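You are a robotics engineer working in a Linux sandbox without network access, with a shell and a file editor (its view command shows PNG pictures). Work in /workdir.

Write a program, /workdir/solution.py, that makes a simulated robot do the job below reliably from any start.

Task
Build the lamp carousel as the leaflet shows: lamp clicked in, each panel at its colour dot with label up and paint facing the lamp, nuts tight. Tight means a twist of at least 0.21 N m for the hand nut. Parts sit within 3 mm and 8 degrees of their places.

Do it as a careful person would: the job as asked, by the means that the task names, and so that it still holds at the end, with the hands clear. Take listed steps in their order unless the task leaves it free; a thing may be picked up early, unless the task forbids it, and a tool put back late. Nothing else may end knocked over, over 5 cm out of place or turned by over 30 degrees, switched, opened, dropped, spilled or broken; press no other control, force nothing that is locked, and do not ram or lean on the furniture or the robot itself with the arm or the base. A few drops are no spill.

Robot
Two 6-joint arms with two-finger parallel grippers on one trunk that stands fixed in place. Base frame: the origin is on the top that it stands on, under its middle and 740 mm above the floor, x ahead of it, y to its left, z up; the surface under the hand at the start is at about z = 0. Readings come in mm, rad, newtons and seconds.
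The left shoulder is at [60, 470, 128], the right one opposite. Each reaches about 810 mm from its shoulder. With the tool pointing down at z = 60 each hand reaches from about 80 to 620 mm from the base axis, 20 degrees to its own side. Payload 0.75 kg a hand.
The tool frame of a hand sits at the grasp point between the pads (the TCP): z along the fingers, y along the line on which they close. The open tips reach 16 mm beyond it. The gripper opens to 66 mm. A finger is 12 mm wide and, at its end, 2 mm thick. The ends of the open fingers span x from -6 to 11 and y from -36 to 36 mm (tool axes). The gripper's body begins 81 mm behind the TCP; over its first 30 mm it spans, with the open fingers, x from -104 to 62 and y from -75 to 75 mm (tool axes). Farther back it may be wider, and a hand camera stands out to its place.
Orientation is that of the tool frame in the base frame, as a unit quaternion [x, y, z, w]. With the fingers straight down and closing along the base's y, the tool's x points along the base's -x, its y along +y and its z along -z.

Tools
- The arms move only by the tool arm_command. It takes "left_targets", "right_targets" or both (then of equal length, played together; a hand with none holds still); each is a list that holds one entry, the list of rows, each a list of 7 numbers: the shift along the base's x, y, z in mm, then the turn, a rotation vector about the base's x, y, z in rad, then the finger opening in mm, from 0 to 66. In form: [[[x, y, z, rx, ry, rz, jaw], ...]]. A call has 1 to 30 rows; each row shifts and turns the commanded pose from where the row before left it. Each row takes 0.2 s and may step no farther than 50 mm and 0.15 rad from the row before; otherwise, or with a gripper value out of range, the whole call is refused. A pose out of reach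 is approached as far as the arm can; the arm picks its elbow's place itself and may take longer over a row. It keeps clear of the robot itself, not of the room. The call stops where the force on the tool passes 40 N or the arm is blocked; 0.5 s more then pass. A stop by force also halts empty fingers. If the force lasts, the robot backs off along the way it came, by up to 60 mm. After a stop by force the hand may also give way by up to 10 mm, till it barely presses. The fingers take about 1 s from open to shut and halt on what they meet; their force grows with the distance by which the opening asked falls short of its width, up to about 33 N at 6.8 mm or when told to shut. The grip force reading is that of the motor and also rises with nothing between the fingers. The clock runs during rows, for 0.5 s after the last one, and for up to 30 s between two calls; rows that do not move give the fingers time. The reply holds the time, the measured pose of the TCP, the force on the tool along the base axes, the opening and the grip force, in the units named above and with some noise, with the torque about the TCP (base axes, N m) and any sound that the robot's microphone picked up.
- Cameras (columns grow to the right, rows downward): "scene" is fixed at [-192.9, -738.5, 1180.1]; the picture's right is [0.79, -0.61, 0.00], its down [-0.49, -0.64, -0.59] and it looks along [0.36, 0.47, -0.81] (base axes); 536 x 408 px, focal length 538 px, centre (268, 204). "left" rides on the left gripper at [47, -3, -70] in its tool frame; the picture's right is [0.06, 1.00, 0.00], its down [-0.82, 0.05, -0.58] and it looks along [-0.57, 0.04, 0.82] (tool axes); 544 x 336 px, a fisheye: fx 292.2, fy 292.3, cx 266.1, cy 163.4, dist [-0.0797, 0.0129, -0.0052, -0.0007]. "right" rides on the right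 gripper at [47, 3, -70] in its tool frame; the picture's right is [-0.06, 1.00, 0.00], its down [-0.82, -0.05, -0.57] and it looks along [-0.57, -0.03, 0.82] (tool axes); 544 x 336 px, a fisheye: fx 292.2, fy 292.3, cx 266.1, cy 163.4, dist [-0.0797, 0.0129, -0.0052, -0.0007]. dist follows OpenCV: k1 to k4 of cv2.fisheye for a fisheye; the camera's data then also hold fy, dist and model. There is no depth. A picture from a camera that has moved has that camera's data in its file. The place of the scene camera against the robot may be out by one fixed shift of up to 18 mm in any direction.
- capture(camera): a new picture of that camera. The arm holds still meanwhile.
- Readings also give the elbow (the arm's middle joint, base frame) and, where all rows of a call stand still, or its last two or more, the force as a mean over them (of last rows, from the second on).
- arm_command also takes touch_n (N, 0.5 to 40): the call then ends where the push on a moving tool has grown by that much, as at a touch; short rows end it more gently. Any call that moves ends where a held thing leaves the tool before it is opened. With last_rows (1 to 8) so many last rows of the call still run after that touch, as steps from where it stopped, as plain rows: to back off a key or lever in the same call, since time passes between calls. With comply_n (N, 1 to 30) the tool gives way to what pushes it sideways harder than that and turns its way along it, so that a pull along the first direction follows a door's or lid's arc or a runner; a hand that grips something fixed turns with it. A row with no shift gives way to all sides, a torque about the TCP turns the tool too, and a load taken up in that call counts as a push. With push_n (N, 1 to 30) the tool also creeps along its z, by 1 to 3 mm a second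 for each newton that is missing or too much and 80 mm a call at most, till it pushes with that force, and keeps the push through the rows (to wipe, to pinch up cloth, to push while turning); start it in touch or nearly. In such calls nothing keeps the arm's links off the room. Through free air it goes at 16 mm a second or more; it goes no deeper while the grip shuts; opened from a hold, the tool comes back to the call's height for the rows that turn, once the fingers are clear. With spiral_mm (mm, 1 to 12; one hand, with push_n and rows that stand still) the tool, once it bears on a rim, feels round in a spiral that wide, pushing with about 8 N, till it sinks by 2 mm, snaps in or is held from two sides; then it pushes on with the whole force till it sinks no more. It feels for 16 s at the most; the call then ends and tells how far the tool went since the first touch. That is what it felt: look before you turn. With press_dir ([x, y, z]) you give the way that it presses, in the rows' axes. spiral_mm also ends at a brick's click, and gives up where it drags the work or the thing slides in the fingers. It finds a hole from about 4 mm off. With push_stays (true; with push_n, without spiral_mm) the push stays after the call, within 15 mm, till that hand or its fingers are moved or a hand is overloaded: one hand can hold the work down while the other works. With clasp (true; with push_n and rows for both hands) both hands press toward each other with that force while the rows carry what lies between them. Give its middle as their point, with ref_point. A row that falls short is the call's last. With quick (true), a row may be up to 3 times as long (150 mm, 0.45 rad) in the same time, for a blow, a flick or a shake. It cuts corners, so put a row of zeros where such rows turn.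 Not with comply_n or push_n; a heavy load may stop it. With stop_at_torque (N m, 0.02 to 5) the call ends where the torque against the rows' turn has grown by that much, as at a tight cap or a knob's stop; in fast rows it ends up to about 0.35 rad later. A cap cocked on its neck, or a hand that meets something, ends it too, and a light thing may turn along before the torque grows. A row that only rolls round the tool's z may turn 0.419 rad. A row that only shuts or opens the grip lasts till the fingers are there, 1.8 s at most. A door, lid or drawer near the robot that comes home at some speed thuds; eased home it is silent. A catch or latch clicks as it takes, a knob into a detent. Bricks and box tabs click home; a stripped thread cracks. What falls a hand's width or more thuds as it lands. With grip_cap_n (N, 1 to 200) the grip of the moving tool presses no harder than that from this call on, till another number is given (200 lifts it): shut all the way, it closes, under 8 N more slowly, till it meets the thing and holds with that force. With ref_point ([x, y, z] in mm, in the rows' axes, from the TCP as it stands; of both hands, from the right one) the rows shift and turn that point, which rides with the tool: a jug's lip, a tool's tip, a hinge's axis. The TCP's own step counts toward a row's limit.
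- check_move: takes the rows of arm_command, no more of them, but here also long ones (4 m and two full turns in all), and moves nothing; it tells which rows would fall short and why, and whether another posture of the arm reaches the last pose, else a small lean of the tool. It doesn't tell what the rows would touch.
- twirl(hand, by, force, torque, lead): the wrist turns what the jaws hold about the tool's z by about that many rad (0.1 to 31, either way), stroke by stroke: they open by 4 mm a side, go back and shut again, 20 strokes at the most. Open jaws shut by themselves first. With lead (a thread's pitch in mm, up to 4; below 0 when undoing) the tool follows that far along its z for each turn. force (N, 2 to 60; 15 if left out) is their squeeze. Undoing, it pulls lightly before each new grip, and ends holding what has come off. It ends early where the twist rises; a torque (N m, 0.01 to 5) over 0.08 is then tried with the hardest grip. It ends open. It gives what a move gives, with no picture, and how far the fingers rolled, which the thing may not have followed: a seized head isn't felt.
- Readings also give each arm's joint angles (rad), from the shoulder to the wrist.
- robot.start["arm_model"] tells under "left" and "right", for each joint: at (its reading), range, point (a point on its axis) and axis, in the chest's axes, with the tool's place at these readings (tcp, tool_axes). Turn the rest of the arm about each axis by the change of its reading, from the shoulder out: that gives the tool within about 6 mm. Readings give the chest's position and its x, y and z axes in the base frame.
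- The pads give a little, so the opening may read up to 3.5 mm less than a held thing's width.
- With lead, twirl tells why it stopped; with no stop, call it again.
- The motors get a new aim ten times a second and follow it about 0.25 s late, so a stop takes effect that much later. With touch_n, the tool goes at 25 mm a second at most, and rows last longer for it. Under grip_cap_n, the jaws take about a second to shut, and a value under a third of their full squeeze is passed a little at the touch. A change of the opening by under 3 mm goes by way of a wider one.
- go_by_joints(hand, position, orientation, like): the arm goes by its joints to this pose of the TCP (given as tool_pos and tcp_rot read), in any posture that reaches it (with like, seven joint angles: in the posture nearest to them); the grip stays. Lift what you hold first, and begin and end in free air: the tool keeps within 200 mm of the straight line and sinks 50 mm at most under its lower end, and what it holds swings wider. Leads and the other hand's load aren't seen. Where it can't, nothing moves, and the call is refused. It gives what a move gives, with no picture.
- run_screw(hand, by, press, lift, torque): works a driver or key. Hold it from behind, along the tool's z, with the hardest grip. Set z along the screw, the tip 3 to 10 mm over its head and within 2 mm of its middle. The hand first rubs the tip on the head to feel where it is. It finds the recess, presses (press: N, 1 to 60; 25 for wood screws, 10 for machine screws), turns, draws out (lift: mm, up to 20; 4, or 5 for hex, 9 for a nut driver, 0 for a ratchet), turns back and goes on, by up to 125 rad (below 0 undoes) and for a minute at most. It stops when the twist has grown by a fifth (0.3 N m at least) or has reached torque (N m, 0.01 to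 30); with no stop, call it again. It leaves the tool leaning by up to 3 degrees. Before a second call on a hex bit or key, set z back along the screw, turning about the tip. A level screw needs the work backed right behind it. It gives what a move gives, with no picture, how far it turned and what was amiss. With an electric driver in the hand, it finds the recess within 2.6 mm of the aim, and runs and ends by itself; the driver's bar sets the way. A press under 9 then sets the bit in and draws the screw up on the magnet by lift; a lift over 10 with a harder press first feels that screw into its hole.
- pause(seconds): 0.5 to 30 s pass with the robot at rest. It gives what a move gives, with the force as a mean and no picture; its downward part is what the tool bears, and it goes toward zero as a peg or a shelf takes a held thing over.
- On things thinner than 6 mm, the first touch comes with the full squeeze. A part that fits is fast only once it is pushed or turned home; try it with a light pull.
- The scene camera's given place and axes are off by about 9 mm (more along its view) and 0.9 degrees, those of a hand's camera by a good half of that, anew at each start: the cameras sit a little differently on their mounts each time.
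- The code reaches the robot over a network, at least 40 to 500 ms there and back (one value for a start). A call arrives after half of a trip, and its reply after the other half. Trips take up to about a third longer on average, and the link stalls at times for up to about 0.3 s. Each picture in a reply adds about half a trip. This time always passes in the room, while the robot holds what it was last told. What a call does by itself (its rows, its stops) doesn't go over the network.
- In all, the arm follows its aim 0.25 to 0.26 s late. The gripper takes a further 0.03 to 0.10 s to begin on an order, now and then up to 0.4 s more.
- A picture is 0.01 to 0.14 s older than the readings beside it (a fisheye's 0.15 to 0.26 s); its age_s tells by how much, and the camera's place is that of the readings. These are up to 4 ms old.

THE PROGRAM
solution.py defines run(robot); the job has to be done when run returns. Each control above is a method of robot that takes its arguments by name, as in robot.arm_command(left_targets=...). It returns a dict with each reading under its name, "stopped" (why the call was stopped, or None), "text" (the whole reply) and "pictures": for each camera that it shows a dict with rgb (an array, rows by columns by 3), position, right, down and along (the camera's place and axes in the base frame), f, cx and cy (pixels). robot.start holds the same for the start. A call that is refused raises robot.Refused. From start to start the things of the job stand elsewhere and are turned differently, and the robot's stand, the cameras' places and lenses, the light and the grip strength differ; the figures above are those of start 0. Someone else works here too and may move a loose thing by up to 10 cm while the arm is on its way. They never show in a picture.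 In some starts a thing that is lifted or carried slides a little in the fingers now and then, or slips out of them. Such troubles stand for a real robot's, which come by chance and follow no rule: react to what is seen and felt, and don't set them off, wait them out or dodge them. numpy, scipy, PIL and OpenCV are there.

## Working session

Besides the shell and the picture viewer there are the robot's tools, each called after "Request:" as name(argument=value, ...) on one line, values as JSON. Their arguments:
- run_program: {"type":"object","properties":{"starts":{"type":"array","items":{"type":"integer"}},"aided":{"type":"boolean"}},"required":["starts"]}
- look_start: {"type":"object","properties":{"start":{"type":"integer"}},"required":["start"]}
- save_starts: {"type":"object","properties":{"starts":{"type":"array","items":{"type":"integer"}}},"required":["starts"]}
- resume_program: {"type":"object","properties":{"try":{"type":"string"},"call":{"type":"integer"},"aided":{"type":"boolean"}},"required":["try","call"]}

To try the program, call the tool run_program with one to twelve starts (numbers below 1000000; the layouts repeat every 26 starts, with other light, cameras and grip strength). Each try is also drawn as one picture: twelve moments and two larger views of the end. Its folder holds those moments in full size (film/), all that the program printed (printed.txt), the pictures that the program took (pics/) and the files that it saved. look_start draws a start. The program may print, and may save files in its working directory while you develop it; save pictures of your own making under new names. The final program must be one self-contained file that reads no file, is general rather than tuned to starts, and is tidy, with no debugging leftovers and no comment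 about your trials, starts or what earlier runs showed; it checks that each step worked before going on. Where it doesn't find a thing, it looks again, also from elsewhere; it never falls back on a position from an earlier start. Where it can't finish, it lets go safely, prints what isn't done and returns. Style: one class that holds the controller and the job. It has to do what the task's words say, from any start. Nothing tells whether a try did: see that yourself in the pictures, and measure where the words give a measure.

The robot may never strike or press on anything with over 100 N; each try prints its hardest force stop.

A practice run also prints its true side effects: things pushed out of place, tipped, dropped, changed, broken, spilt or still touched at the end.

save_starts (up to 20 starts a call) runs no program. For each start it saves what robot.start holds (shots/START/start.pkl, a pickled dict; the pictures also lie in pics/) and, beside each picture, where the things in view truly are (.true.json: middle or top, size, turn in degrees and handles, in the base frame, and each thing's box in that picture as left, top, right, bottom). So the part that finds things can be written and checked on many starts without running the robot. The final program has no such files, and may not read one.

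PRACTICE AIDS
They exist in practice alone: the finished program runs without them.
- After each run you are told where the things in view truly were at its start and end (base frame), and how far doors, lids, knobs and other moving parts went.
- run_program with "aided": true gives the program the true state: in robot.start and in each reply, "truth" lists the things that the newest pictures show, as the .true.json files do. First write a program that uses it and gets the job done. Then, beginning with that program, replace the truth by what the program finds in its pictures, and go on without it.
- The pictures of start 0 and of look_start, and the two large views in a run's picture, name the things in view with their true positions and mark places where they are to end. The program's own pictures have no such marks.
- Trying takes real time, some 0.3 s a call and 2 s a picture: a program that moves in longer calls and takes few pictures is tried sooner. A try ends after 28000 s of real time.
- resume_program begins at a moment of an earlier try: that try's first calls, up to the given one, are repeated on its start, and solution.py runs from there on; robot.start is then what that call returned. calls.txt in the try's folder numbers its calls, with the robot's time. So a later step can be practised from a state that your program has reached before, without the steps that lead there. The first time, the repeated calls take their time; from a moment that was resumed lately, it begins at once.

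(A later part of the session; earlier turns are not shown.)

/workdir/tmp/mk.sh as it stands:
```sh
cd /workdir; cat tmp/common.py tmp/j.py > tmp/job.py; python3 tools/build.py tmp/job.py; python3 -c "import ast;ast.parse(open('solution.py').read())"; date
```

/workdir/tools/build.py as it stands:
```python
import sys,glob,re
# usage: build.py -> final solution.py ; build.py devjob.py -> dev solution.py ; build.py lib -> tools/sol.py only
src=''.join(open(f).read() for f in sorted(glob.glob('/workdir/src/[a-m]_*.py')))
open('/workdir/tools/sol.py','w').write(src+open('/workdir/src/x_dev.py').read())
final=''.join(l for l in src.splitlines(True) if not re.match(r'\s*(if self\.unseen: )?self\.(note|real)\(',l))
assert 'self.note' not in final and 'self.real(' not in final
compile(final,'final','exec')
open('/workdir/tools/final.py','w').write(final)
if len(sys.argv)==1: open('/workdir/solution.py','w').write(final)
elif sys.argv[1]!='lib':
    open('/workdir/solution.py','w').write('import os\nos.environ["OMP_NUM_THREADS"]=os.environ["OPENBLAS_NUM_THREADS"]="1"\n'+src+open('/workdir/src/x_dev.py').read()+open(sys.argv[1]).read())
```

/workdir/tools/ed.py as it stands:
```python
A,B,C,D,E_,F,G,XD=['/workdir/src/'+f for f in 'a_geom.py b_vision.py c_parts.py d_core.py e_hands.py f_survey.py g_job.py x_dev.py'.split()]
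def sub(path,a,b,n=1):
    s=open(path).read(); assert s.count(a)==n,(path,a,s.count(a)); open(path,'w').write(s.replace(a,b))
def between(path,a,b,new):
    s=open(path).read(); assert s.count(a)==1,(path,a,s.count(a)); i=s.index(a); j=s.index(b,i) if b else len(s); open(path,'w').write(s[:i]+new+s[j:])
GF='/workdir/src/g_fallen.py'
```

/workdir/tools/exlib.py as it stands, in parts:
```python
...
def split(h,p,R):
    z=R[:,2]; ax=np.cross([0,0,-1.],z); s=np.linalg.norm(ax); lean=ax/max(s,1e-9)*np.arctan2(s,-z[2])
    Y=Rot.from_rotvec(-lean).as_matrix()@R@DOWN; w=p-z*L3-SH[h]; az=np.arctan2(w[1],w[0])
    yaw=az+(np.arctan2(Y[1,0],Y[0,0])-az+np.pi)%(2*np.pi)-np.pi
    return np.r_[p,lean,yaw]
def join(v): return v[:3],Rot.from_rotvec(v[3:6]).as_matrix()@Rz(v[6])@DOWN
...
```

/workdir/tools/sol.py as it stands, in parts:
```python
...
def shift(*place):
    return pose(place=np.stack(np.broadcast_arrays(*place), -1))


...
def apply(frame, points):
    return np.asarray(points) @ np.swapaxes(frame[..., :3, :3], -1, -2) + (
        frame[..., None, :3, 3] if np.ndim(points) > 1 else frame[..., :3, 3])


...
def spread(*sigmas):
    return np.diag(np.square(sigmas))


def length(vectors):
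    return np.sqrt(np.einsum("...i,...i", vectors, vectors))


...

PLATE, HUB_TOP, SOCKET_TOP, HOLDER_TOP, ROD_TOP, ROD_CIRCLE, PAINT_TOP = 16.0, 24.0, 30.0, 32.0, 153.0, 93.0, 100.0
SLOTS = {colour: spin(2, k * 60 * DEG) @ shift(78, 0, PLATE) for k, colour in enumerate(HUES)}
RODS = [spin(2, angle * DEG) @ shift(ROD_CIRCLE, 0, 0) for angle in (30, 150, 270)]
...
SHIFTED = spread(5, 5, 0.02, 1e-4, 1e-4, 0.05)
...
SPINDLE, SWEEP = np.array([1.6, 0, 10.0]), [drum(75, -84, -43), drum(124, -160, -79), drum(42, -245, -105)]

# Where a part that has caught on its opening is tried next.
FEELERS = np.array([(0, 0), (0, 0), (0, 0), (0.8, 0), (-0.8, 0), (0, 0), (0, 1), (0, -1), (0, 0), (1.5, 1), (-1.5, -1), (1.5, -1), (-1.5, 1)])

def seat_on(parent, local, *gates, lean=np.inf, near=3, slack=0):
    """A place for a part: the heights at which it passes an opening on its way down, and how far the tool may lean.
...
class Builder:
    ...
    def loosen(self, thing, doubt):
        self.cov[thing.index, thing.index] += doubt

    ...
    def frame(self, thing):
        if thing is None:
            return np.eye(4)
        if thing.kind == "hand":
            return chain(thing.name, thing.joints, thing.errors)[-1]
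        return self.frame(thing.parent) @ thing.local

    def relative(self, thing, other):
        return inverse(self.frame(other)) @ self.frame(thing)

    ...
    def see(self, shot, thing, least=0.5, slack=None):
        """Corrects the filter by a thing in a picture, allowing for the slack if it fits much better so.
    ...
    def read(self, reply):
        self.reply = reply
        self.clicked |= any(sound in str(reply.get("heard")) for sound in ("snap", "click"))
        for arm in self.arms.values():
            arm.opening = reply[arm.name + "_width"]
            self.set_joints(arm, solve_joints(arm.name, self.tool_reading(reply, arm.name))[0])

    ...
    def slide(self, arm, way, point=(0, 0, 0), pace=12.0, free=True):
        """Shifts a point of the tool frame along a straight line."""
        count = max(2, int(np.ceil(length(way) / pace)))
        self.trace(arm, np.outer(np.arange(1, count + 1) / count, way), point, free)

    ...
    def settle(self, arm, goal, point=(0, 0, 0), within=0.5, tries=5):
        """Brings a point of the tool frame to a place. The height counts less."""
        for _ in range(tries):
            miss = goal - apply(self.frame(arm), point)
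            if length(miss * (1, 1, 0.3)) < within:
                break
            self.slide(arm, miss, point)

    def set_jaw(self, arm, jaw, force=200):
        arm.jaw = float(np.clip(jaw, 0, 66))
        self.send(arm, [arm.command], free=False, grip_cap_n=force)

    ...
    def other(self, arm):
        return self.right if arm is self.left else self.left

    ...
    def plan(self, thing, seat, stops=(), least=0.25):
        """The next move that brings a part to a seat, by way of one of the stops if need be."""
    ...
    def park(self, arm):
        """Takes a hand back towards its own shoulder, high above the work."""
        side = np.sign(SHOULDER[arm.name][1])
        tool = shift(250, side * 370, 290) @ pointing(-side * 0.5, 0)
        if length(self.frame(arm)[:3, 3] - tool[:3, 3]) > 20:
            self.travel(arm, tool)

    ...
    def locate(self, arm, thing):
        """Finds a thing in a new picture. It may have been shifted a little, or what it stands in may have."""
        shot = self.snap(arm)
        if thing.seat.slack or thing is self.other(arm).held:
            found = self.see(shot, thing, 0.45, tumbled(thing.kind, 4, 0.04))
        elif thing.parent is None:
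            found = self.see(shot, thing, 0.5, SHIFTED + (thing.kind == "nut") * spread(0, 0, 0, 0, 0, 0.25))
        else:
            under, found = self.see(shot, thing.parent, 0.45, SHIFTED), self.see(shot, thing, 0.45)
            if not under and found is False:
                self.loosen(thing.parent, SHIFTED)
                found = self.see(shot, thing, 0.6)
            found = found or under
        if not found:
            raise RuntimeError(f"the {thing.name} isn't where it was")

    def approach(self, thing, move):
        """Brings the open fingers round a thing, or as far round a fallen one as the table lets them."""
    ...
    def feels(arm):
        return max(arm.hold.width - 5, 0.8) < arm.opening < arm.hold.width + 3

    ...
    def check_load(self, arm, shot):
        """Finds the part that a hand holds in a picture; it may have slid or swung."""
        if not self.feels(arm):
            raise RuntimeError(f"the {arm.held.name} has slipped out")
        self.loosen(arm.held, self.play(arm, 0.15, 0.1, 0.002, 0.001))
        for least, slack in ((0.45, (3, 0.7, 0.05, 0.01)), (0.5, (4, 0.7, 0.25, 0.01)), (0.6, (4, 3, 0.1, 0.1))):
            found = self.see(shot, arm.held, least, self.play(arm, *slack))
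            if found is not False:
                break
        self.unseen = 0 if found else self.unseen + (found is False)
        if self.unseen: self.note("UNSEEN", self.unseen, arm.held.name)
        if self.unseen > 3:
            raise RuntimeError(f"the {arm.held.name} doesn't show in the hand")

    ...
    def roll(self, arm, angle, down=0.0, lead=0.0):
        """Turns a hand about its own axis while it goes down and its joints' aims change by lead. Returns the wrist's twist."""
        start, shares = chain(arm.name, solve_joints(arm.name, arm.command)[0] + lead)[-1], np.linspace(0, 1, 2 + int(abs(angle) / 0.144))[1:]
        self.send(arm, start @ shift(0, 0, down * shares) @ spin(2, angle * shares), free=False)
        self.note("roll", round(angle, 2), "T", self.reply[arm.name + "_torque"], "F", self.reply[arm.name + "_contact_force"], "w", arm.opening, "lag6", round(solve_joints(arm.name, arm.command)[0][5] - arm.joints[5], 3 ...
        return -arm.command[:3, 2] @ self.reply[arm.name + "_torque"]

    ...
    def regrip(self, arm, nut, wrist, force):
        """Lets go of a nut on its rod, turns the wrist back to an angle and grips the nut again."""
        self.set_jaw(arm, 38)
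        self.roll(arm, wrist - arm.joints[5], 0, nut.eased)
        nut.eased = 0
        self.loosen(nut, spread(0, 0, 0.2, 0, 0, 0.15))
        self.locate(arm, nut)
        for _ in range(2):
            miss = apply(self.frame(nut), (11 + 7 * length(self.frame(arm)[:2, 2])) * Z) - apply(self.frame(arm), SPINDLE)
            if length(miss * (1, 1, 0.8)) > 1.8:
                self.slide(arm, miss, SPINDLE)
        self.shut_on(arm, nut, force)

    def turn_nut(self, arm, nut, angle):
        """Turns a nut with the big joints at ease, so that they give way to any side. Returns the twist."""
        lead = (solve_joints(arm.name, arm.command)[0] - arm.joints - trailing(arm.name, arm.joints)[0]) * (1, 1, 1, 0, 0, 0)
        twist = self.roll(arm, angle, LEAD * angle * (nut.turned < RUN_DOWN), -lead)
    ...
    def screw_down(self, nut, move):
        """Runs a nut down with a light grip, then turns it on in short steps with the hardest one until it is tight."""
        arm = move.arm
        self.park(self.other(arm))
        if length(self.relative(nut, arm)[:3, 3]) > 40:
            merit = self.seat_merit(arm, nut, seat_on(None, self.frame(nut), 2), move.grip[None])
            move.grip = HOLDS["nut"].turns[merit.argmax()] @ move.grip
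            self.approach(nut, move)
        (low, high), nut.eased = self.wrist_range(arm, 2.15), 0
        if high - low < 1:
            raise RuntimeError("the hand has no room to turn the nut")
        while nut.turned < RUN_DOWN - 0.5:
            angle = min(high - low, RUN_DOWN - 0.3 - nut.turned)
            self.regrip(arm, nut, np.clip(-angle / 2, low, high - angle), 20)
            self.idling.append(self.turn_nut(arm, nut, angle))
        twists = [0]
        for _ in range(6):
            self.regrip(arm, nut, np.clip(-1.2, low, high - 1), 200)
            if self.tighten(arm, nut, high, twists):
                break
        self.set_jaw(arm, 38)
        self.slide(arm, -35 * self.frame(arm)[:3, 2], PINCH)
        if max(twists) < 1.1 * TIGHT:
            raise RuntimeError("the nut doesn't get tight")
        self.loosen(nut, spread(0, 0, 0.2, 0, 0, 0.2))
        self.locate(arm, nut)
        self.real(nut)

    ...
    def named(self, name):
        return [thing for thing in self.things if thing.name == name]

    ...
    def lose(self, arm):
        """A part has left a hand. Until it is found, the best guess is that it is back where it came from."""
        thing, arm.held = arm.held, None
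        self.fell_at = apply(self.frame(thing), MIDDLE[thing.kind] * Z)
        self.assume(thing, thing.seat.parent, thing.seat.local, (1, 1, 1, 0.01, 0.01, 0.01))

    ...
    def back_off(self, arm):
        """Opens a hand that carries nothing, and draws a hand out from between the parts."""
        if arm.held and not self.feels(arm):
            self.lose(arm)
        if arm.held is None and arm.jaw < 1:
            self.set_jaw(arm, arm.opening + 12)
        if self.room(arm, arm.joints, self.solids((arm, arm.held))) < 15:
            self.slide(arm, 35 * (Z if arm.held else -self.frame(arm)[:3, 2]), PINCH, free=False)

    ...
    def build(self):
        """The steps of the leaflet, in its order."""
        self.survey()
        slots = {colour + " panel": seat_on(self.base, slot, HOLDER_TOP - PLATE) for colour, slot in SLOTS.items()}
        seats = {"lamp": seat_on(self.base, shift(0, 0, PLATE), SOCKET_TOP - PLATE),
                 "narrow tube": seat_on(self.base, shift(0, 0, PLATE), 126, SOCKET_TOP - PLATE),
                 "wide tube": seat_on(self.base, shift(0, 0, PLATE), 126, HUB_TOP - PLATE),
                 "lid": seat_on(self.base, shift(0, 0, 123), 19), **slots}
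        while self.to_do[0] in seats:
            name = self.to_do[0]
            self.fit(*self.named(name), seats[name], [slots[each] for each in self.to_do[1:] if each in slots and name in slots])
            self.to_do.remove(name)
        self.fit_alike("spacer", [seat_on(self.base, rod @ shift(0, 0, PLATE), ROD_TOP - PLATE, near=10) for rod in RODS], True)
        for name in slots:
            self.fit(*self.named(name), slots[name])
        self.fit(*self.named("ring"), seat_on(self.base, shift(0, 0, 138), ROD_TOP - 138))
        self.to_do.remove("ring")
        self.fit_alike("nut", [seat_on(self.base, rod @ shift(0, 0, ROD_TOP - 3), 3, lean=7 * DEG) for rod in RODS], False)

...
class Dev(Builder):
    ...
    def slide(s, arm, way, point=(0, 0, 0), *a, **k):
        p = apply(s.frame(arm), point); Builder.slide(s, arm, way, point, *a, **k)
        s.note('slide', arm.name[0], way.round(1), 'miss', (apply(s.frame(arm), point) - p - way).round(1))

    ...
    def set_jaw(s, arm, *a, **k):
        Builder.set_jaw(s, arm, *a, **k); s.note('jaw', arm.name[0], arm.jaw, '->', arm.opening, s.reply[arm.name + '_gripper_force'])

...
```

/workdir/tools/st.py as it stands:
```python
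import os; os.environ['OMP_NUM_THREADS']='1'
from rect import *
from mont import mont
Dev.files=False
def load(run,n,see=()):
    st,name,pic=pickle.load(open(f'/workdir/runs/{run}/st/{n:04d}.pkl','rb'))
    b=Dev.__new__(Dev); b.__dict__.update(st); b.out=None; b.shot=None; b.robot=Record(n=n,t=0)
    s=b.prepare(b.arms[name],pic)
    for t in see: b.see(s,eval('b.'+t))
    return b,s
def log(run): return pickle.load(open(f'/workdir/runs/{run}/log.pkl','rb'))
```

```bash
cd /workdir; cat > tmp/e.py <<'E'
from ed import *
sub(E_,'''            under, found = self.see(shot, thing.parent, 0.45, SHIFTED), self.see(shot, thing, 0.45)
            if not under and found is False:
                self.loosen(thing.parent, SHIFTED)
                found = self.see(shot, thing, 0.6)
            found = found or under
''','''            under = None if thing.kind == "nut" else self.see(shot, thing.parent, 0.45, SHIFTED)
            found = self.see(shot, thing, 0.45)
            if under is not None:
                found = under
            elif found is False:
                self.loosen(thing.parent, SHIFTED)
                found = self.see(shot, thing, 0.6)
''')
sub(E_,'''        for least, slack in ((0.45, (3, 0.7, 0.05, 0.01)), (0.5, (4, 0.7, 0.25, 0.01)), (0.6, (4, 3, 0.1, 0.1))):
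''','''        for least, slack in SLIPS:
''')
sub(C,'''# Where a part that has caught on its opening is tried next.
''','''# Ever wider searches for a part in the fingers: the share of its edges that has to fit, and the play allowed.
SLIPS = ((0.45, (3, 0.7, 0.05, 0.01)), (0.5, (4, 0.7, 0.25, 0.01)), (0.6, (4, 3, 0.1, 0.1)), (0.6, (12, 0.7, 0.25, 0.01)))
# Where a part that has caught on its opening is tried next.
''')
sub(C,'''PLATE, HUB_TOP, SOCKET_TOP, HOLDER_TOP, ROD_TOP, ROD_CIRCLE, PAINT_TOP = 16.0, 24.0, 30.0, 32.0, 153.0, 93.0, 100.0
''','''PLATE, HUB_TOP, SOCKET_TOP, HOLDER_TOP, RING_TOP, ROD_TOP = 16.0, 24.0, 30.0, 32.0, 144.0, 153.0
ROD_CIRCLE, PAINT_TOP = 93.0, 100.0
''')
sub(G,'''seat_on(self.base, shift(0, 0, 138), ROD_TOP - 138)''','''seat_on(self.base, shift(0, 0, RING_TOP - 6), ROD_TOP - RING_TOP + 6)''')
between(E_,'''        self.set_jaw(arm, 38)
        self.roll(arm, wrist''','''            if length(miss * (1, 1, 0.8))''','''        self.set_jaw(arm, 38)
        lean = length(self.frame(arm)[:2, 2])
        over_ring = apply(self.frame(arm), 16 * Z)[2] - 35 * lean - RING_TOP
        if over_ring < 3.5:
            self.slide(arm, (6 - over_ring) * Z, SPINDLE, free=False)
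            nut.eased = 0
        self.roll(arm, wrist - arm.joints[5], 0, nut.eased)
        nut.eased = 0
        self.loosen(nut, spread(0, 0, 0.2, 0, 0, 0.15))
        self.loosen(self.base, 0.1 * SHIFTED)
        self.locate(arm, nut)
        for _ in range(2):
            miss = apply(self.frame(nut), (11 + 12 * lean) * Z) - apply(self.frame(arm), SPINDLE)
''')
between(E_,'''        arm = move.arm
        self.park(self.other(arm))
        if length(self.relative(nut''','''        (low, high), nut.eased''','''        away = length(self.relative(nut, move.arm)[:3, 3]) > 40
        move = self.plan(nut, nut.seat) if away else move
        arm = move.arm
        self.park(self.other(arm))
        if away:
            self.approach(nut, move)
''')
sub(D,'''            miss = goal - apply(self.frame(arm), point)
            if length(miss * (1, 1, 0.3)) < within:
                break
            self.slide(arm, miss, point)
''','''            miss = goal - apply(self.frame(arm), point)
            if length(miss * (1, 1, 0.3)) < within:
                break
            self.slide(arm, miss, point)
            if length(miss) > 6.5 and (goal - apply(self.frame(arm), point)) @ miss > 0.85 * miss @ miss:
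                raise RuntimeError(f"something is in the way of the {arm.name} hand")
''')
sub(G,'''        if arm.held and not self.feels(arm):
            self.lose(arm)
        if arm.held is None and arm.jaw < 1:''','''        arm.lag = np.zeros(6)
        if arm.held and not self.feels(arm):
            self.lose(arm)
        if arm.held is None and arm.jaw < 1:''')
E
PYTHONPATH=tools python3 tmp/e.py; grep -n "=== nut" runs/027_start145/dev.txt | cut -c1-150; grep -h "sees nut\|no view of nut" runs/027_start1[34]*/dev.txt | awk '{print $5,$6,$7}' | sort | uniq -c; python3 - <<'E'
import re,glob,numpy as np
# nut matches in regrip (after 'roll' line)
for f in sorted(glob.glob('runs/02[67]_*/dev.txt')):
    L=open(f).read().split('\n'); out=[]
    for i,l in enumerate(L):
        if ' jaw ' in l and ' 38.0 ->' in l:
            for k in L[i+1:i+8]:
                m=re.search(r'sees nut n(\d+) sh([\d.]+) sur([\d.]+)',k)
                if m: out.append((int(m[1]),float(m[2]),float(m[3]))); break
                if 'no view of nut' in k: out.append((0,0,0)); break
    o=np.array(out)
    if len(o): print(f[5:17],len(o),'n min',o[:,0].min(),'share',np.sort(o[:,1])[:5],'sur',np.sort(o[:,2])[-3:])
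E
```

```text
1143:[633 925s cpu44] === nut right merit 0.005 lean 8 relay [-0.97 -0.26 11.  ]
1167:[651 960s cpu46] === nut left merit 0.009 lean 12 final [ 0.71  0.71 11.  ]
    240 no view of
      2 sees nut n13
      2 sees nut n14
      2 sees nut n15
      5 sees nut n16
      1 sees nut n17
      1 sees nut n18
      1 sees nut n19
      2 sees nut n21
      2 sees nut n24
      3 sees nut n26
      1 sees nut n27
      1 sees nut n28
      1 sees nut n29
      2 sees nut n30
      5 sees nut n31
     17 sees nut n32
     18 sees nut n33
     23 sees nut n34
     16 sees nut n35
     37 sees nut n36
     33 sees nut n37
     52 sees nut n38
     11 sees nut n39
      8 sees nut n40
     12 sees nut n41
      8 sees nut n42
     10 sees nut n43
      8 sees nut n44
      9 sees nut n45
      9 sees nut n46
      8 sees nut n47
     51 sees nut n48
     12 sees nut n49
      7 sees nut n50
     14 sees nut n51
     12 sees nut n52
      8 sees nut n53
     21 sees nut n54
     13 sees nut n55
     11 sees nut n56
     15 sees nut n57
     23 sees nut n58
     18 sees nut n59
    632 sees nut n60
      4 sees nut n61
     16 sees nut n62
      1 sees nut n63
      2 sees nut n64
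      1 sees nut n66
      1 sees nut n68
      2 sees nut n69
     25 sees nut n72
      1 sees nut n73
     19 sees nut n74
026_start128 33 n min 50.0 share [0.73 0.75 0.75 0.76 0.78] sur [ 8.  18.9 22.7]
026_start129 33 n min 53.0 share [0.62 0.64 0.71 0.72 0.73] sur [12.3 26.8 29.4]
026_start130 35 n min 44.0 share [0.12 0.15 0.17 0.18 0.18] sur [16.2 20.4 39.6]
026_start131 37 n min 49.0 share [0.17 0.21 0.44 0.48 0.5 ] sur [33.6 33.8 35.1]
026_start132 35 n min 51.0 share [0.58 0.6  0.62 0.63 0.64] sur [29.7 36.8 42.4]
026_start133 34 n min 50.0 share [0.67 0.78 0.79 0.81 0.84] sur [26.7 30.8 33.3]
027_start134 34 n min 48.0 share [0.17 0.74 0.75 0.79 0.79] sur [37.6 43.3 47.4]
027_start135 33 n min 49.0 share [0.68 0.69 0.79 0.8  0.8 ] sur [21.7 22.1 23.4]
027_start136 35 n min 52.0 share [0.65 0.73 0.8  0.8  0.82] sur [12.5 18.5 41.4]
027_start137 37 n min 47.0 share [0.06 0.11 0.13 0.18 0.2 ] sur [10.2 11.8 14.4]
027_start138 36 n min 51.0 share [0.55 0.69 0.71 0.71 0.73] sur [4.3 4.4 4.5]
027_start139 33 n min 53.0 share [0.69 0.74 0.82 0.85 0.85] sur [26.5 28.5 30.7]
027_start140 34 n min 51.0 share [0.63 0.71 0.72 0.76 0.76] sur [3.9 4.2 6. ]
027_start141 33 n min 50.0 share [0.67 0.67 0.74 0.75 0.75] sur [ 5.   6.5 40.7]
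027_start142 33 n min 50.0 share [0.71 0.72 0.73 0.74 0.76] sur [ 5.8 10.3 18.8]
027_start143 33 n min 51.0 share [0.71 0.74 0.74 0.77 0.82] sur [11.6 24.2 25.4]
027_start144 33 n min 50.0 share [0.61 0.68 0.7  0.73 0.76] sur [4.1 4.4 5.3]
027_start145 9 n min 46.0 share [0.17 0.24 0.79 0.89 0.89] sur [ 4.5  5.  27.1]
```

```bash
cd /workdir; python3 tools/build.py lib; cat > tmp/s4.py <<'E'
import sys; sys.path.insert(0,'tools')
from st import *
import glob,re
fs=[]
for f in sorted(glob.glob('runs/02[67]_*/dev.txt')):
    L=open(f).read().split('\n'); run=f[5:17]
    for i,l in enumerate(L):
        if ' jaw ' in l and ' 38.0 ->' in l:
            for j,k in enumerate(L[i+1:i+8]):
                m=re.search(r'\[(\d+) .*sees nut n(\d+) sh([\d.]+) sur([\d.]+)',k)
                if m:
                    if float(m[3])<0.45 or float(m[4])>30:
                        n=int(m[1]); print('---',run,n); print(L[i+j][:150]); print(k[:150])
                        Dev.quiet=True; b,s=load(run,n); b.quiet=False
                        arm=s.arm; nut=min(b.named('nut'),key=lambda t:length(b.relative(t,arm)[:3,3]))
                        b.loosen(b.base,0.1*SHIFTED); b.snap=lambda a:s
                        try: b.locate(arm,nut)
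                        except RuntimeError as e: print('   MISHAP'); fs.append(f'runs/{run}/ov/{n:04d}.jpg')
                    break
print(' '.join(fs))
E
python3 tmp/s4.py | cut -c1-150 | head -150
```

```text
--- 026_start130 876
[876 2000s cpu202]   l sees base n30 sh0.79 sur1.7 [-2.3 -2.6 -0.1] [ 0.  -0.   3.1] sg [0.9 0.9 0.8] [0.2 0.2 0.2]
[876 2000s cpu202]   l sees nut n44 sh0.48 sur39.6 [-0.4  2.8  2.1] [-0.7 -0.1 -5. ] sg [0.5 0.5 0.6] [0.3 0.3 8.6]Traceback (most recent call last):
  File "/workdir/tmp/s4.py", line 14, in <module>
    Dev.quiet=True; b,s=load(run,n); b.quiet=False
                        ~~~~^^^^^^^
  File "/workdir/tools/st.py", line 6, in load
    st,name,pic=pickle.load(open(f'/workdir/runs/{run}/st/{n:04d}.pkl','rb'))
                            ~~~~^^^^^^^^^^^^^^^^^^^^^^^^^^^^^^^^^^^^^^^^^^^^
FileNotFoundError: [Errno 2] No such file or directory: '/workdir/runs/026_start130/st/0876.pkl'
```

```bash
cd /workdir; for d in runs/02[67]*; do echo $d $(ls $d/st | wc -l) $(ls $d/st | tail -1) $(ls $d/ov | wc -l) $(ls $d/pics | wc -l); done; sed -i "s#n=int(m\[1\]); print#n=int(m[1])\n                        if not os.path.exists(f'runs/{run}/st/{n:04d}.pkl'): print('--- missing',run,n); print('\\\\n'.join(x[:150] for x in L[i+j:i+j+3])); break\n                        print#" tmp/s4.py; python3 tmp/s4.py | cut -c1-150 | head -150
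```

```text
runs/026_start128 11 0026.pkl 274 0
runs/026_start129 10 0024.pkl 285 0
runs/026_start130 13 0030.pkl 276 0
runs/026_start131 10 0024.pkl 271 0
runs/026_start132 10 0024.pkl 270 0
runs/026_start133 9 0021.pkl 306 0
runs/027_start134 254 0970.pkl 254 512
runs/027_start135 269 0992.pkl 269 542
runs/027_start136 255 1013.pkl 255 514
runs/027_start137 252 0956.pkl 252 508
runs/027_start138 245 0941.pkl 245 494
runs/027_start139 241 0911.pkl 241 486
runs/027_start140 273 1045.pkl 273 550
runs/027_start141 404 1446.pkl 404 812
runs/027_start142 246 0929.pkl 246 496
runs/027_start143 248 0964.pkl 248 500
runs/027_start144 243 0889.pkl 243 490
runs/027_start145 284 0895.pkl 284 572
--- missing 026_start130 876
[876 2000s cpu202]   l sees base n30 sh0.79 sur1.7 [-2.3 -2.6 -0.1] [ 0.  -0.   3.1] sg [0.9 0.9 0.8] [0.2 0.2 0.2]
[876 2000s cpu202]   l sees nut n44 sh0.48 sur39.6 [-0.4  2.8  2.1] [-0.7 -0.1 -5. ] sg [0.5 0.5 0.6] [0.3 0.3 8.6]
[877 2003s cpu202] slide l [-4.6  6.3  0.3] miss [-0.4 -0.7  0.6]
--- missing 026_start130 883
[883 2011s cpu202]   l sees base n26 sh0.81 sur0.2 [ 0.   0.  -0.3] [ 0. -0.  0.] sg [0.9 1.  0.7] [0.2 0.2 0.3]
[883 2011s cpu203]   l sees nut n60 sh0.12 sur3.6 [ 0.2  0.5 -0.1] [ -0.1   0.1 -18.9] sg [0.5 0.5 0.7] [ 0.2  0.3 12.2]
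[884 2013s cpu203] slide l [ 1.5 -1.1 -0.8] miss [-0.7 -0.2  1.1]
--- missing 026_start130 924
[924 2111s cpu215]   r sees base n27 sh0.73 sur9.5 [1.5 2.8 0.3] [ 0.2 -0.1  0.3] sg [1.  1.  0.8] [0.2 0.2 0.2]
[924 2111s cpu216]   r sees nut n56 sh0.18 sur4.5 [ 0.3  1.1 -0.2] [-0.2  0.   1.8] sg [0.6 0.5 0.7] [ 0.3  0.3 10.3]
[925 2114s cpu216] slide r [-2.5  3.6 -3.3] miss [ 0.3  0.5 -0.8]
--- missing 026_start130 955
[955 2199s cpu217]   r sees base n26 sh0.75 sur4.9 [ 0.5 -0.8  1.4] [-0.2 -0.   0.1] sg [0.9 1.  0.8] [0.2 0.2 0.2]
[955 2199s cpu217]   r sees nut n56 sh0.17 sur2.9 [ 0.7 -0.6  0.2] [ 0.1  0.1 -0.1] sg [0.5 0.5 0.7] [0.3 0.3 8.6]
[956 2202s cpu217] slide r [1.5 3.5 1.4] miss [ 0.1 -0.2 -0. ]
--- missing 026_start130 961
[961 2219s cpu217]   r sees base n25 sh0.79 sur3.1 [0.1 0.1 1.2] [-0.2 -0.1 -1. ] sg [0.9 1.  0.8] [0.2 0.2 0.2]
[961 2219s cpu218]   r sees nut n60 sh0.15 sur1.4 [0.2 0.4 0.1] [-0.   0.  -9.3] sg [0.5 0.5 0.8] [ 0.3  0.3 12.2]
[962 2221s cpu218] slide r [-2.   0.1 -0.1] miss [ 1.7 -0.1 -0.8]
--- missing 026_start130 970
[970 2242s cpu218]   r sees base n24 sh0.77 sur9.2 [-1.6 -2.4  0.1] [-0.2  0.1 -0.2] sg [0.9 1.  0.8] [0.2 0.2 0.2]
[970 2242s cpu218]   r sees nut n58 sh0.18 sur0.1 [ 0.  -0.1 -0. ] [0.  0.  0.1] sg [0.5 0.5 0.8] [ 0.3  0.3 14.9]
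[971 2245s cpu218] slide r [ 1.1 -1.8 -2.1] miss [-0.4 -0.7  0.1]
--- missing 026_start131 889
[889 1588s cpu160]   r sees base n36 sh0.72 sur4.9 [ 1.1 -0.3  1.4] [-0.2 -0.1  0. ] sg [0.9 0.9 0.8] [0.2 0.2 0.2]
[889 1588s cpu161]   r sees nut n60 sh0.86 sur32.7 [0.5 2.5 0.7] [-0.6  0.1  5.6] sg [0.4 0.5 0.6] [0.3 0.3 8.6]
[890 1590s cpu161] slide r [-1.   1.4 -0.7] miss [-0.2  0.7  0. ]
--- missing 026_start131 917
[917 1663s cpu162]   r sees base n38 sh0.72 sur0.6 [ 0.9 -1.5  0.5] [-0.   0.   0.9] sg [0.9 0.9 0.8] [0.2 0.2 0.2]
[917 1663s cpu162]   r sees nut n60 sh0.44 sur35.1 [ 1.5 -1.8  1.6] [0.4 0.4 2.8] sg [0.4 0.4 0.6] [0.3 0.3 8.6]
[918 1664s cpu162] slide r [ 1.3  1.3 -3.3] miss [1.1 0.3 1. ]
--- missing 026_start131 929
[929 1689s cpu163]   r sees base n34 sh0.64 sur1.4 [ 1.6 -2.1 -0.7] [-0.   0.   1.5] sg [1.1 1.2 0.8] [0.2 0.2 0.4]
[929 1689s cpu163]   r sees nut n49 sh0.63 sur32.3 [0.5 2.2 1.9] [-0.6  0.1  0.8] sg [0.5 0.5 0.7] [0.3 0.3 8.6]
[930 1690s cpu163] slide r [-0.7 -6.3 -0.5] miss [0.3 0.  0.7]
--- missing 026_start131 937
[937 1698s cpu164]   r sees base n39 sh0.74 sur0.4 [-0.1  0.9 -0.4] [0.  0.  0.2] sg [1.  1.1 0.8] [0.2 0.2 0.3]
[937 1698s cpu164]   r sees nut n60 sh0.53 sur33.6 [-0.8  1.9  2.3] [-0.5 -0.2  0.6] sg [0.5 0.4 0.8] [ 0.3  0.3 12.2]
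[938 1700s cpu164] slide r [-0.9  2.5 -1.6] miss [-0.4 -0.1  0.7]
--- missing 026_start131 945
[945 1707s cpu164]   r sees base n36 sh0.68 sur0.3 [-0.2 -0.9  0.2] [0.  0.  0.5] sg [1.  1.  0.8] [0.2 0.2 0.2]
[945 1707s cpu164]   r sees nut n60 sh0.17 sur1.4 [-0.1 -0.4  0.4] [ 0.1 -0.   6.1] sg [0.5 0.4 0.8] [ 0.3  0.3 14.9]
[946 1708s cpu164] jaw r 0.0 -> 26.7 28.0
--- missing 026_start131 951
[951 1713s cpu164]   r sees base n35 sh0.65 sur0.2 [-0.  -0.7 -0.3] [ 0.   0.  -0.1] sg [0.9 0.9 0.7] [0.2 0.2 0.2]
[951 1713s cpu164]   r sees nut n60 sh0.48 sur33.8 [-2.   0.2  2.7] [-0.1 -0.6  9.1] sg [0.5 0.4 0.8] [ 0.3  0.3 17.2]
[952 1715s cpu164] jaw r 0.0 -> 26.6 28.1
--- missing 026_start131 956
[956 1718s cpu165]   r sees base n23 sh0.78 sur0.1 [-0.1 -0.1 -0.1] [0. 0. 0.] sg [0.8 0.8 0.7] [0.2 0.2 0.2]
[956 1718s cpu165]   r sees nut n60 sh0.21 sur0.6 [ 0.2  0.  -0.3] [ 0.   0.1 10.9] sg [0.5 0.5 0.9] [ 0.3  0.3 20.7]
[956 1718s cpu165] TRUE nut [([368.0, 34.0, 152.0], 7.0, 0)] est [206.4  31.1 144. ]
--- missing 026_start132 929
[929 1863s cpu158]   r sees base n26 sh0.82 sur1.5 [ 0.7 -0.5  0.2] [-0.1 -0.1 -0.1] sg [0.9 0.9 0.8] [0.2 0.2 0.2]
[929 1863s cpu158]   r sees nut n59 sh0.63 sur42.4 [0.6 2.6 1.8] [-0.6  0.1  0.5] sg [0.5 0.5 0.8] [0.3 0.3 8.6]
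[930 1865s cpu158] slide r [ 1.3  3.  -0.6] miss [-0.2 -0.4  1.2]
--- missing 026_start132 935
[935 1882s cpu158]   r sees base n24 sh0.70 sur2.8 [ 0.6  1.1 -0.4] [ 0.1 -0.1 -0.1] sg [0.9 0.9 0.8] [0.2 0.2 0.2]
[935 1882s cpu158]   r sees nut n54 sh0.60 sur36.8 [ 2.3 -1.4  1.4] [0.2 0.5 4.8] sg [0.5 0.5 0.8] [ 0.3  0.3 12.2]
[936 1884s cpu158] slide r [-1.5  2.2  1.1] miss [-0.2  0.2 -0.3]
--- missing 026_start133 998
[998 1718s cpu168]   r sees base n25 sh0.77 sur1.9 [ 0.9 -0.2  0.6] [-0.  -0.1  0.1] sg [0.9 0.9 0.8] [0.2 0.2 0.2]
[998 1718s cpu168]   r sees nut n60 sh0.92 sur30.8 [-0.4 -2.5  1.5] [ 0.6 -0.   1.6] sg [0.5 0.6 0.7] [0.3 0.3 8.6]
[999 1720s cpu168] slide r [ 1.8  0.3 -2.5] miss [-0.1 -0.6  2.7]
--- missing 026_start133 1056
[1056 1857s cpu171]   r sees base n40 sh0.68 sur1.3 [ 1.4  0.3 -0.5] [ 0.1 -0.   2.3] sg [0.9 0.9 0.8] [0.2 0.2 0.2]
[1056 1857s cpu172]   r sees nut n50 sh0.92 sur33.3 [2.  1.4 1.2] [-0.5  0.6 -2.6] sg [0.5 0.5 0.7] [0.3 0.3 8.6]
[1057 1859s cpu172] slide r [-1.6 -6.3 -0.5] miss [-0.2  1.5  2.2]
--- 027_start134 733
[733 1181s cpu49]   l sees base n27 sh0.70 sur4.0 [-0.8 -3.3 -0.9] [0.1 0.  3.8] sg [0.9 0.9 0.8] [0.2 0.2 0.2]
[733 1181s cpu49]   l sees nut n48 sh0.79 sur43.3 [ 2.  -2.2  1.9] [ 0.7  0.4 -4.7] sg [0.6 0.5 0.6] [0.3 0.2 8.6]
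[733 0s cpu0]   l sees nut n51 sh0.82 sur0.5 [ 0.4  1.1 -0.1] [ 0.1  0.  -0.9] sg [1.7 2.3 0.8] [0.3 0.2 8.6]
--- 027_start134 741
[741 1189s cpu50]   l sees base n31 sh0.82 sur4.0 [-0.2  1.4 -1.1] [ 0.2  0.  -0.2] sg [1.1 1.2 0.8] [0.2 0.2 0.3]
[741 1189s cpu50]   l sees nut n60 sh0.86 sur47.4 [ 2.6 -0.5  2.4] [ 0.1  0.7 -5.3] sg [0.5 0.5 0.7] [ 0.2  0.2 12.2]
[741 0s cpu1]   l sees nut n60 sh0.89 sur3.4 [ 3.6  0.3 -0.1] [ 0.   0.  -5.5] sg [2.1 2.2 0.8] [ 0.3  0.3 12.2]
--- 027_start134 748
[748 1195s cpu50]   l sees base n24 sh0.81 sur1.9 [-1.1  0.   0.5] [-0.1  0.1 -0.1] sg [1.  1.  0.7] [0.2 0.2 0.2]
[748 1195s cpu50]   l sees nut n60 sh0.17 sur7.6 [0.9 0.4 0.9] [ -0.    0.2 -21.9] sg [0.5 0.5 0.8] [ 0.2  0.2 16.7]
[748 0s cpu1]   l sees nut n60 sh0.94 sur4.4 [4.  1.2 0.1] [0.  0.  8.3] sg [2.3 1.9 0.8] [ 0.3  0.3 16.7]
--- 027_start134 817
[817 1337s cpu53]   r sees base n30 sh0.86 sur3.0 [ 0.4 -5.4 -0.8] [ 0.1  0.1 -1.8] sg [0.9 1.  0.8] [0.2 0.2 0.2]
[817 1337s cpu53]   r sees nut n55 sh0.84 sur37.6 [0.7 2.5 1.7] [-0.6 -0.1 -0.5] sg [0.6 0.5 0.7] [0.3 0.3 8.6]
[817 0s cpu1]   r sees nut n60 sh0.86 sur1.0 [-2.   0.5 -0.3] [ 0.  -0.  -2.1] sg [2.3 1.8 0.9] [0.3 0.3 8.6]
--- 027_start136 869
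[869 1388s cpu52]   l sees base n21 sh0.86 sur2.7 [-1.3  3.2 -0.3] [-0.  -0.1  4. ] sg [1.  0.9 0.8] [0.2 0.2 0.2]
[869 1388s cpu52]   l sees nut n60 sh0.84 sur41.4 [-1.1 -4.3  1.4] [ 0.5 -0.3  0.6] sg [0.8 0.8 0.9] [0.3 0.3 8.6]
[869 0s cpu1]   l sees nut n60 sh0.84 sur0.7 [ 1.1  0.6 -0.2] [ 0.1 -0.   4.9] sg [2.1 2.  0.9] [0.3 0.3 8.6]
--- 027_start137 705
[705 1189s cpu50]   l sees base n17 sh0.79 sur2.5 [-1.3 -0.9 -0.1] [ 0.  -0.   4.4] sg [0.9 0.9 0.8] [0.2 0.2 0.2]
[705 1189s cpu50]   l sees nut n47 sh0.13 sur2.5 [ 1.   0.4 -0.2] [ 0.1  0.1 -5.8] sg [0.8 0.9 0.8] [0.3 0.3 8.6]
[705 0s cpu1]   l sees nut n60 sh0.73 sur0.4 [ 1.  -0.6 -0.1] [-0.  -0.  -1.4] sg [2.  2.  0.8] [0.3 0.3 8.6]
--- 027_start137 710
[710 1193s cpu50]   l sees base n23 sh0.76 sur6.0 [-1.2 -2.1 -0.6] [ 0.  -0.   0.3] sg [0.7 1.3 0.8] [0.2 0.2 0.5]
[710 1193s cpu50]   l sees nut n60 sh0.20 sur0.3 [ 0.2 -0.  -0.1] [0.  0.  4.6] sg [0.6 0.6 0.8] [ 0.2  0.3 12.2]
[710 0s cpu1]   l sees nut n60 sh0.81 sur10.2 [-5.1  3.3 -0. ] [ 0.1 -0.1 18.5] sg [2.1 2.2 0.9] [ 0.3  0.3 12.2]
--- 027_start137 717
[717 1200s cpu50]   l sees base n22 sh0.77 sur0.9 [ 0.8  0.3 -0.2] [ 0.1 -0.1 -0. ] sg [0.9 1.2 0.8] [0.2 0.2 0.4]
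[717 1200s cpu50]   l sees nut n60 sh0.06 sur4.5 [-0.3 -0.8  0.7] [ 0.1 -0.1 21.4] sg [0.6 0.6 0.9] [ 0.2  0.2 14.9]
[717 0s cpu1]   l sees nut n60 sh0.77 sur10.5 [-6.1 -1.7 -0. ] [ 0.1  0.  20. ] sg [2.3 1.9 0.9] [ 0.3  0.3 14.9]
--- 027_start137 724
[724 1207s cpu50]   l sees base n21 sh0.74 sur0.3 [ 0.2 -0.3 -0.1] [ 0. -0. -0.] sg [0.9 1.1 0.8] [0.2 0.2 0.4]
[724 1207s cpu50]   l sees nut n60 sh0.18 sur2.2 [-0.4  0.3 -0.3] [-0.  -0.  21.1] sg [0.6 0.6 0.9] [ 0.2  0.2 17.2]
[724 0s cpu1]   l sees nut n60 sh0.87 sur7.2 [-4.4 -3.6  0. ] [  0.   -0.1 -10.6] sg [2.3 1.9 0.9] [ 0.3  0.3 17.2]
--- 027_start137 730
[730 1213s cpu50]   l sees base n20 sh0.80 sur0.8 [-0.4  0.4 -0.3] [ 0.1  0.  -0. ] sg [0.9 1.1 0.8] [0.2 0.2 0.3]
[730 1213s cpu50]   l sees nut n60 sh0.11 sur0.2 [-0.2 -0.  -0. ] [ 0.  -0.  -6.8] sg [0.6 0.6 0.9] [ 0.2  0.2 20.7]
[730 0s cpu1]   l sees nut n60 sh0.89 sur6.5 [-2.6 -4.6  0.3] [-0.  -0.1 -2.1] sg [2.2 1.9 0.9] [ 0.3  0.3 20.7]
--- 027_start139 764
[764 1307s cpu49]   r sees base n29 sh0.80 sur0.8 [3.7 0.4 0.3] [-0.   0.  -0.8] sg [0.9 0.9 0.8] [0.2 0.2 0.2]
[764 1307s cpu49]   r sees nut n60 sh0.85 sur30.7 [ 3.2 -1.2  0.6] [ 0.2  0.5 -4.7] sg [0.8 0.6 0.8] [0.3 0.3 8.6]
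[764 0s cpu1]   r sees nut n60 sh0.85 sur0.8 [-0.1  0.8 -0.2] [-0.1 -0.  -5.3] sg [2.3 1.8 0.8] [0.3 0.3 8.6]
--- 027_start141 1336
[1336 2222s cpu126]   l sees base n17 sh0.78 sur3.6 [-1.6 -5.5 -0.1] [0.  0.  4.3] sg [0.9 0.9 0.8] [0.2 0.2 0.2]
[1336 2222s cpu126]   l sees nut n54 sh0.81 sur40.7 [-4.8  0.6  0.7] [-0.4 -0.5 -4.9] sg [0.9 0.8 0.8] [0.2 0.2 8.6]
[1336 0s cpu1]   l sees nut n57 sh0.81 sur0.1 [-0.  -0.4 -0.1] [-0.  -0.  -0.7] sg [1.9 2.2 0.8] [0.2 0.2 8.6]
--- 027_start145 737
[737 1152s cpu49]   l sees base n44 sh0.62 sur0.2 [ 0.5 -0.2 -0. ] [ 0.  -0.   1.1] sg [0.9 1.  0.8] [0.2 0.2 0.2]
[737 1152s cpu49]   l sees nut n60 sh0.17 sur5.0 [-0.3 -0.1 -0.3] [  0.1  -0.1 -17.5] sg [0.4 0.4 0.7] [0.3 0.3 8.6]
[737 0s cpu1]   l sees nut n60 sh0.88 sur4.7 [1.8 3.6 0.2] [-0.   0.   7.9] sg [1.8 2.3 0.8] [0.3 0.3 8.7]
--- 027_start145 743
[743 1167s cpu49]   l sees base n32 sh0.55 sur22.5 [20.5 -7.9  0.8] [-0.  -0.1 -4.9] sg [0.9 1.  0.8] [0.2 0.2 0.2]
[743 1167s cpu49]   l sees nut n46 sh0.24 sur0.4 [-0.2 -0.1  0.2] [-0.   0.  -6.9] sg [0.8 0.8 0.9] [ 0.3  0.3 12.2]
[743 0s cpu1]   l sees nut n46 sh0.25 sur0.5 [-0.9 -0.3  0. ] [ 0.  -0.  -6.8] sg [2.3 1.8 0.9] [ 0.3  0.3 12.2]
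[743 0s cpu1]   l sees nut n46 sh0.19 sur2.5 [1.9 7.7 0.2] [-0.  -0.   4.6] sg [7.2 5.4 0.9] [ 0.3  0.3 12.5]
   MISHAP
runs/027_start145/ov/0743.jpgls: cannot access 'runs/026_start128/pics': No such file or directory
ls: cannot access 'runs/026_start129/pics': No such file or directory
ls: cannot access 'runs/026_start130/pics': No such file or directory
ls: cannot access 'runs/026_start131/pics': No such file or directory
ls: cannot access 'runs/026_start132/pics': No such file or directory
ls: cannot access 'runs/026_start133/pics': No such file or directory
```

```bash
cd /workdir; python3 tools/build.py lib; timeout 400 python3 tmp/t.py 15 3 2>&1 | tail -8 | cut -c1-200; bash tmp/mk.sh; python3 tools/lint.py | tail -5; df -h . | tail -1
```

```text
The carousel is built.
15 cpu43 calls 1002 t1740 lam:R0(1.00) nar:R8(.95) wid:R8(.96) lid:R0(.40) blu:R24(.49) <r 0.29 0.62 h0.0> Sr0(1.00) yel:L10(.46) yel:R0(.86) <r 0.27 0.58 h0.0> Sr0(0.94) red:L24(.67) ~ <r 0.28 0.55 h
The carousel is built.
3 cpu34 calls 970 t1715 lam:R0(1.00) nar:R8(.96) wid:R8(.96) lid:R0(.38) blu:L0(.99) <l 0.30 0.53 h0.0> Sl0(0.99) yel:L16(.80) <l 0.28 0.72 h0.0> Sr8(0.96) red:L0(.47) red:R0(.79) (no watch) <r 0.39 0
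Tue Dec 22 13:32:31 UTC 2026
unused var learn_lag self
unused var joints_for self
unused var room self
undefined set()
2272 lines; >140: 26 >130: 65 >120: 132
/dev/vda        252G   20G   62G  25% /
```

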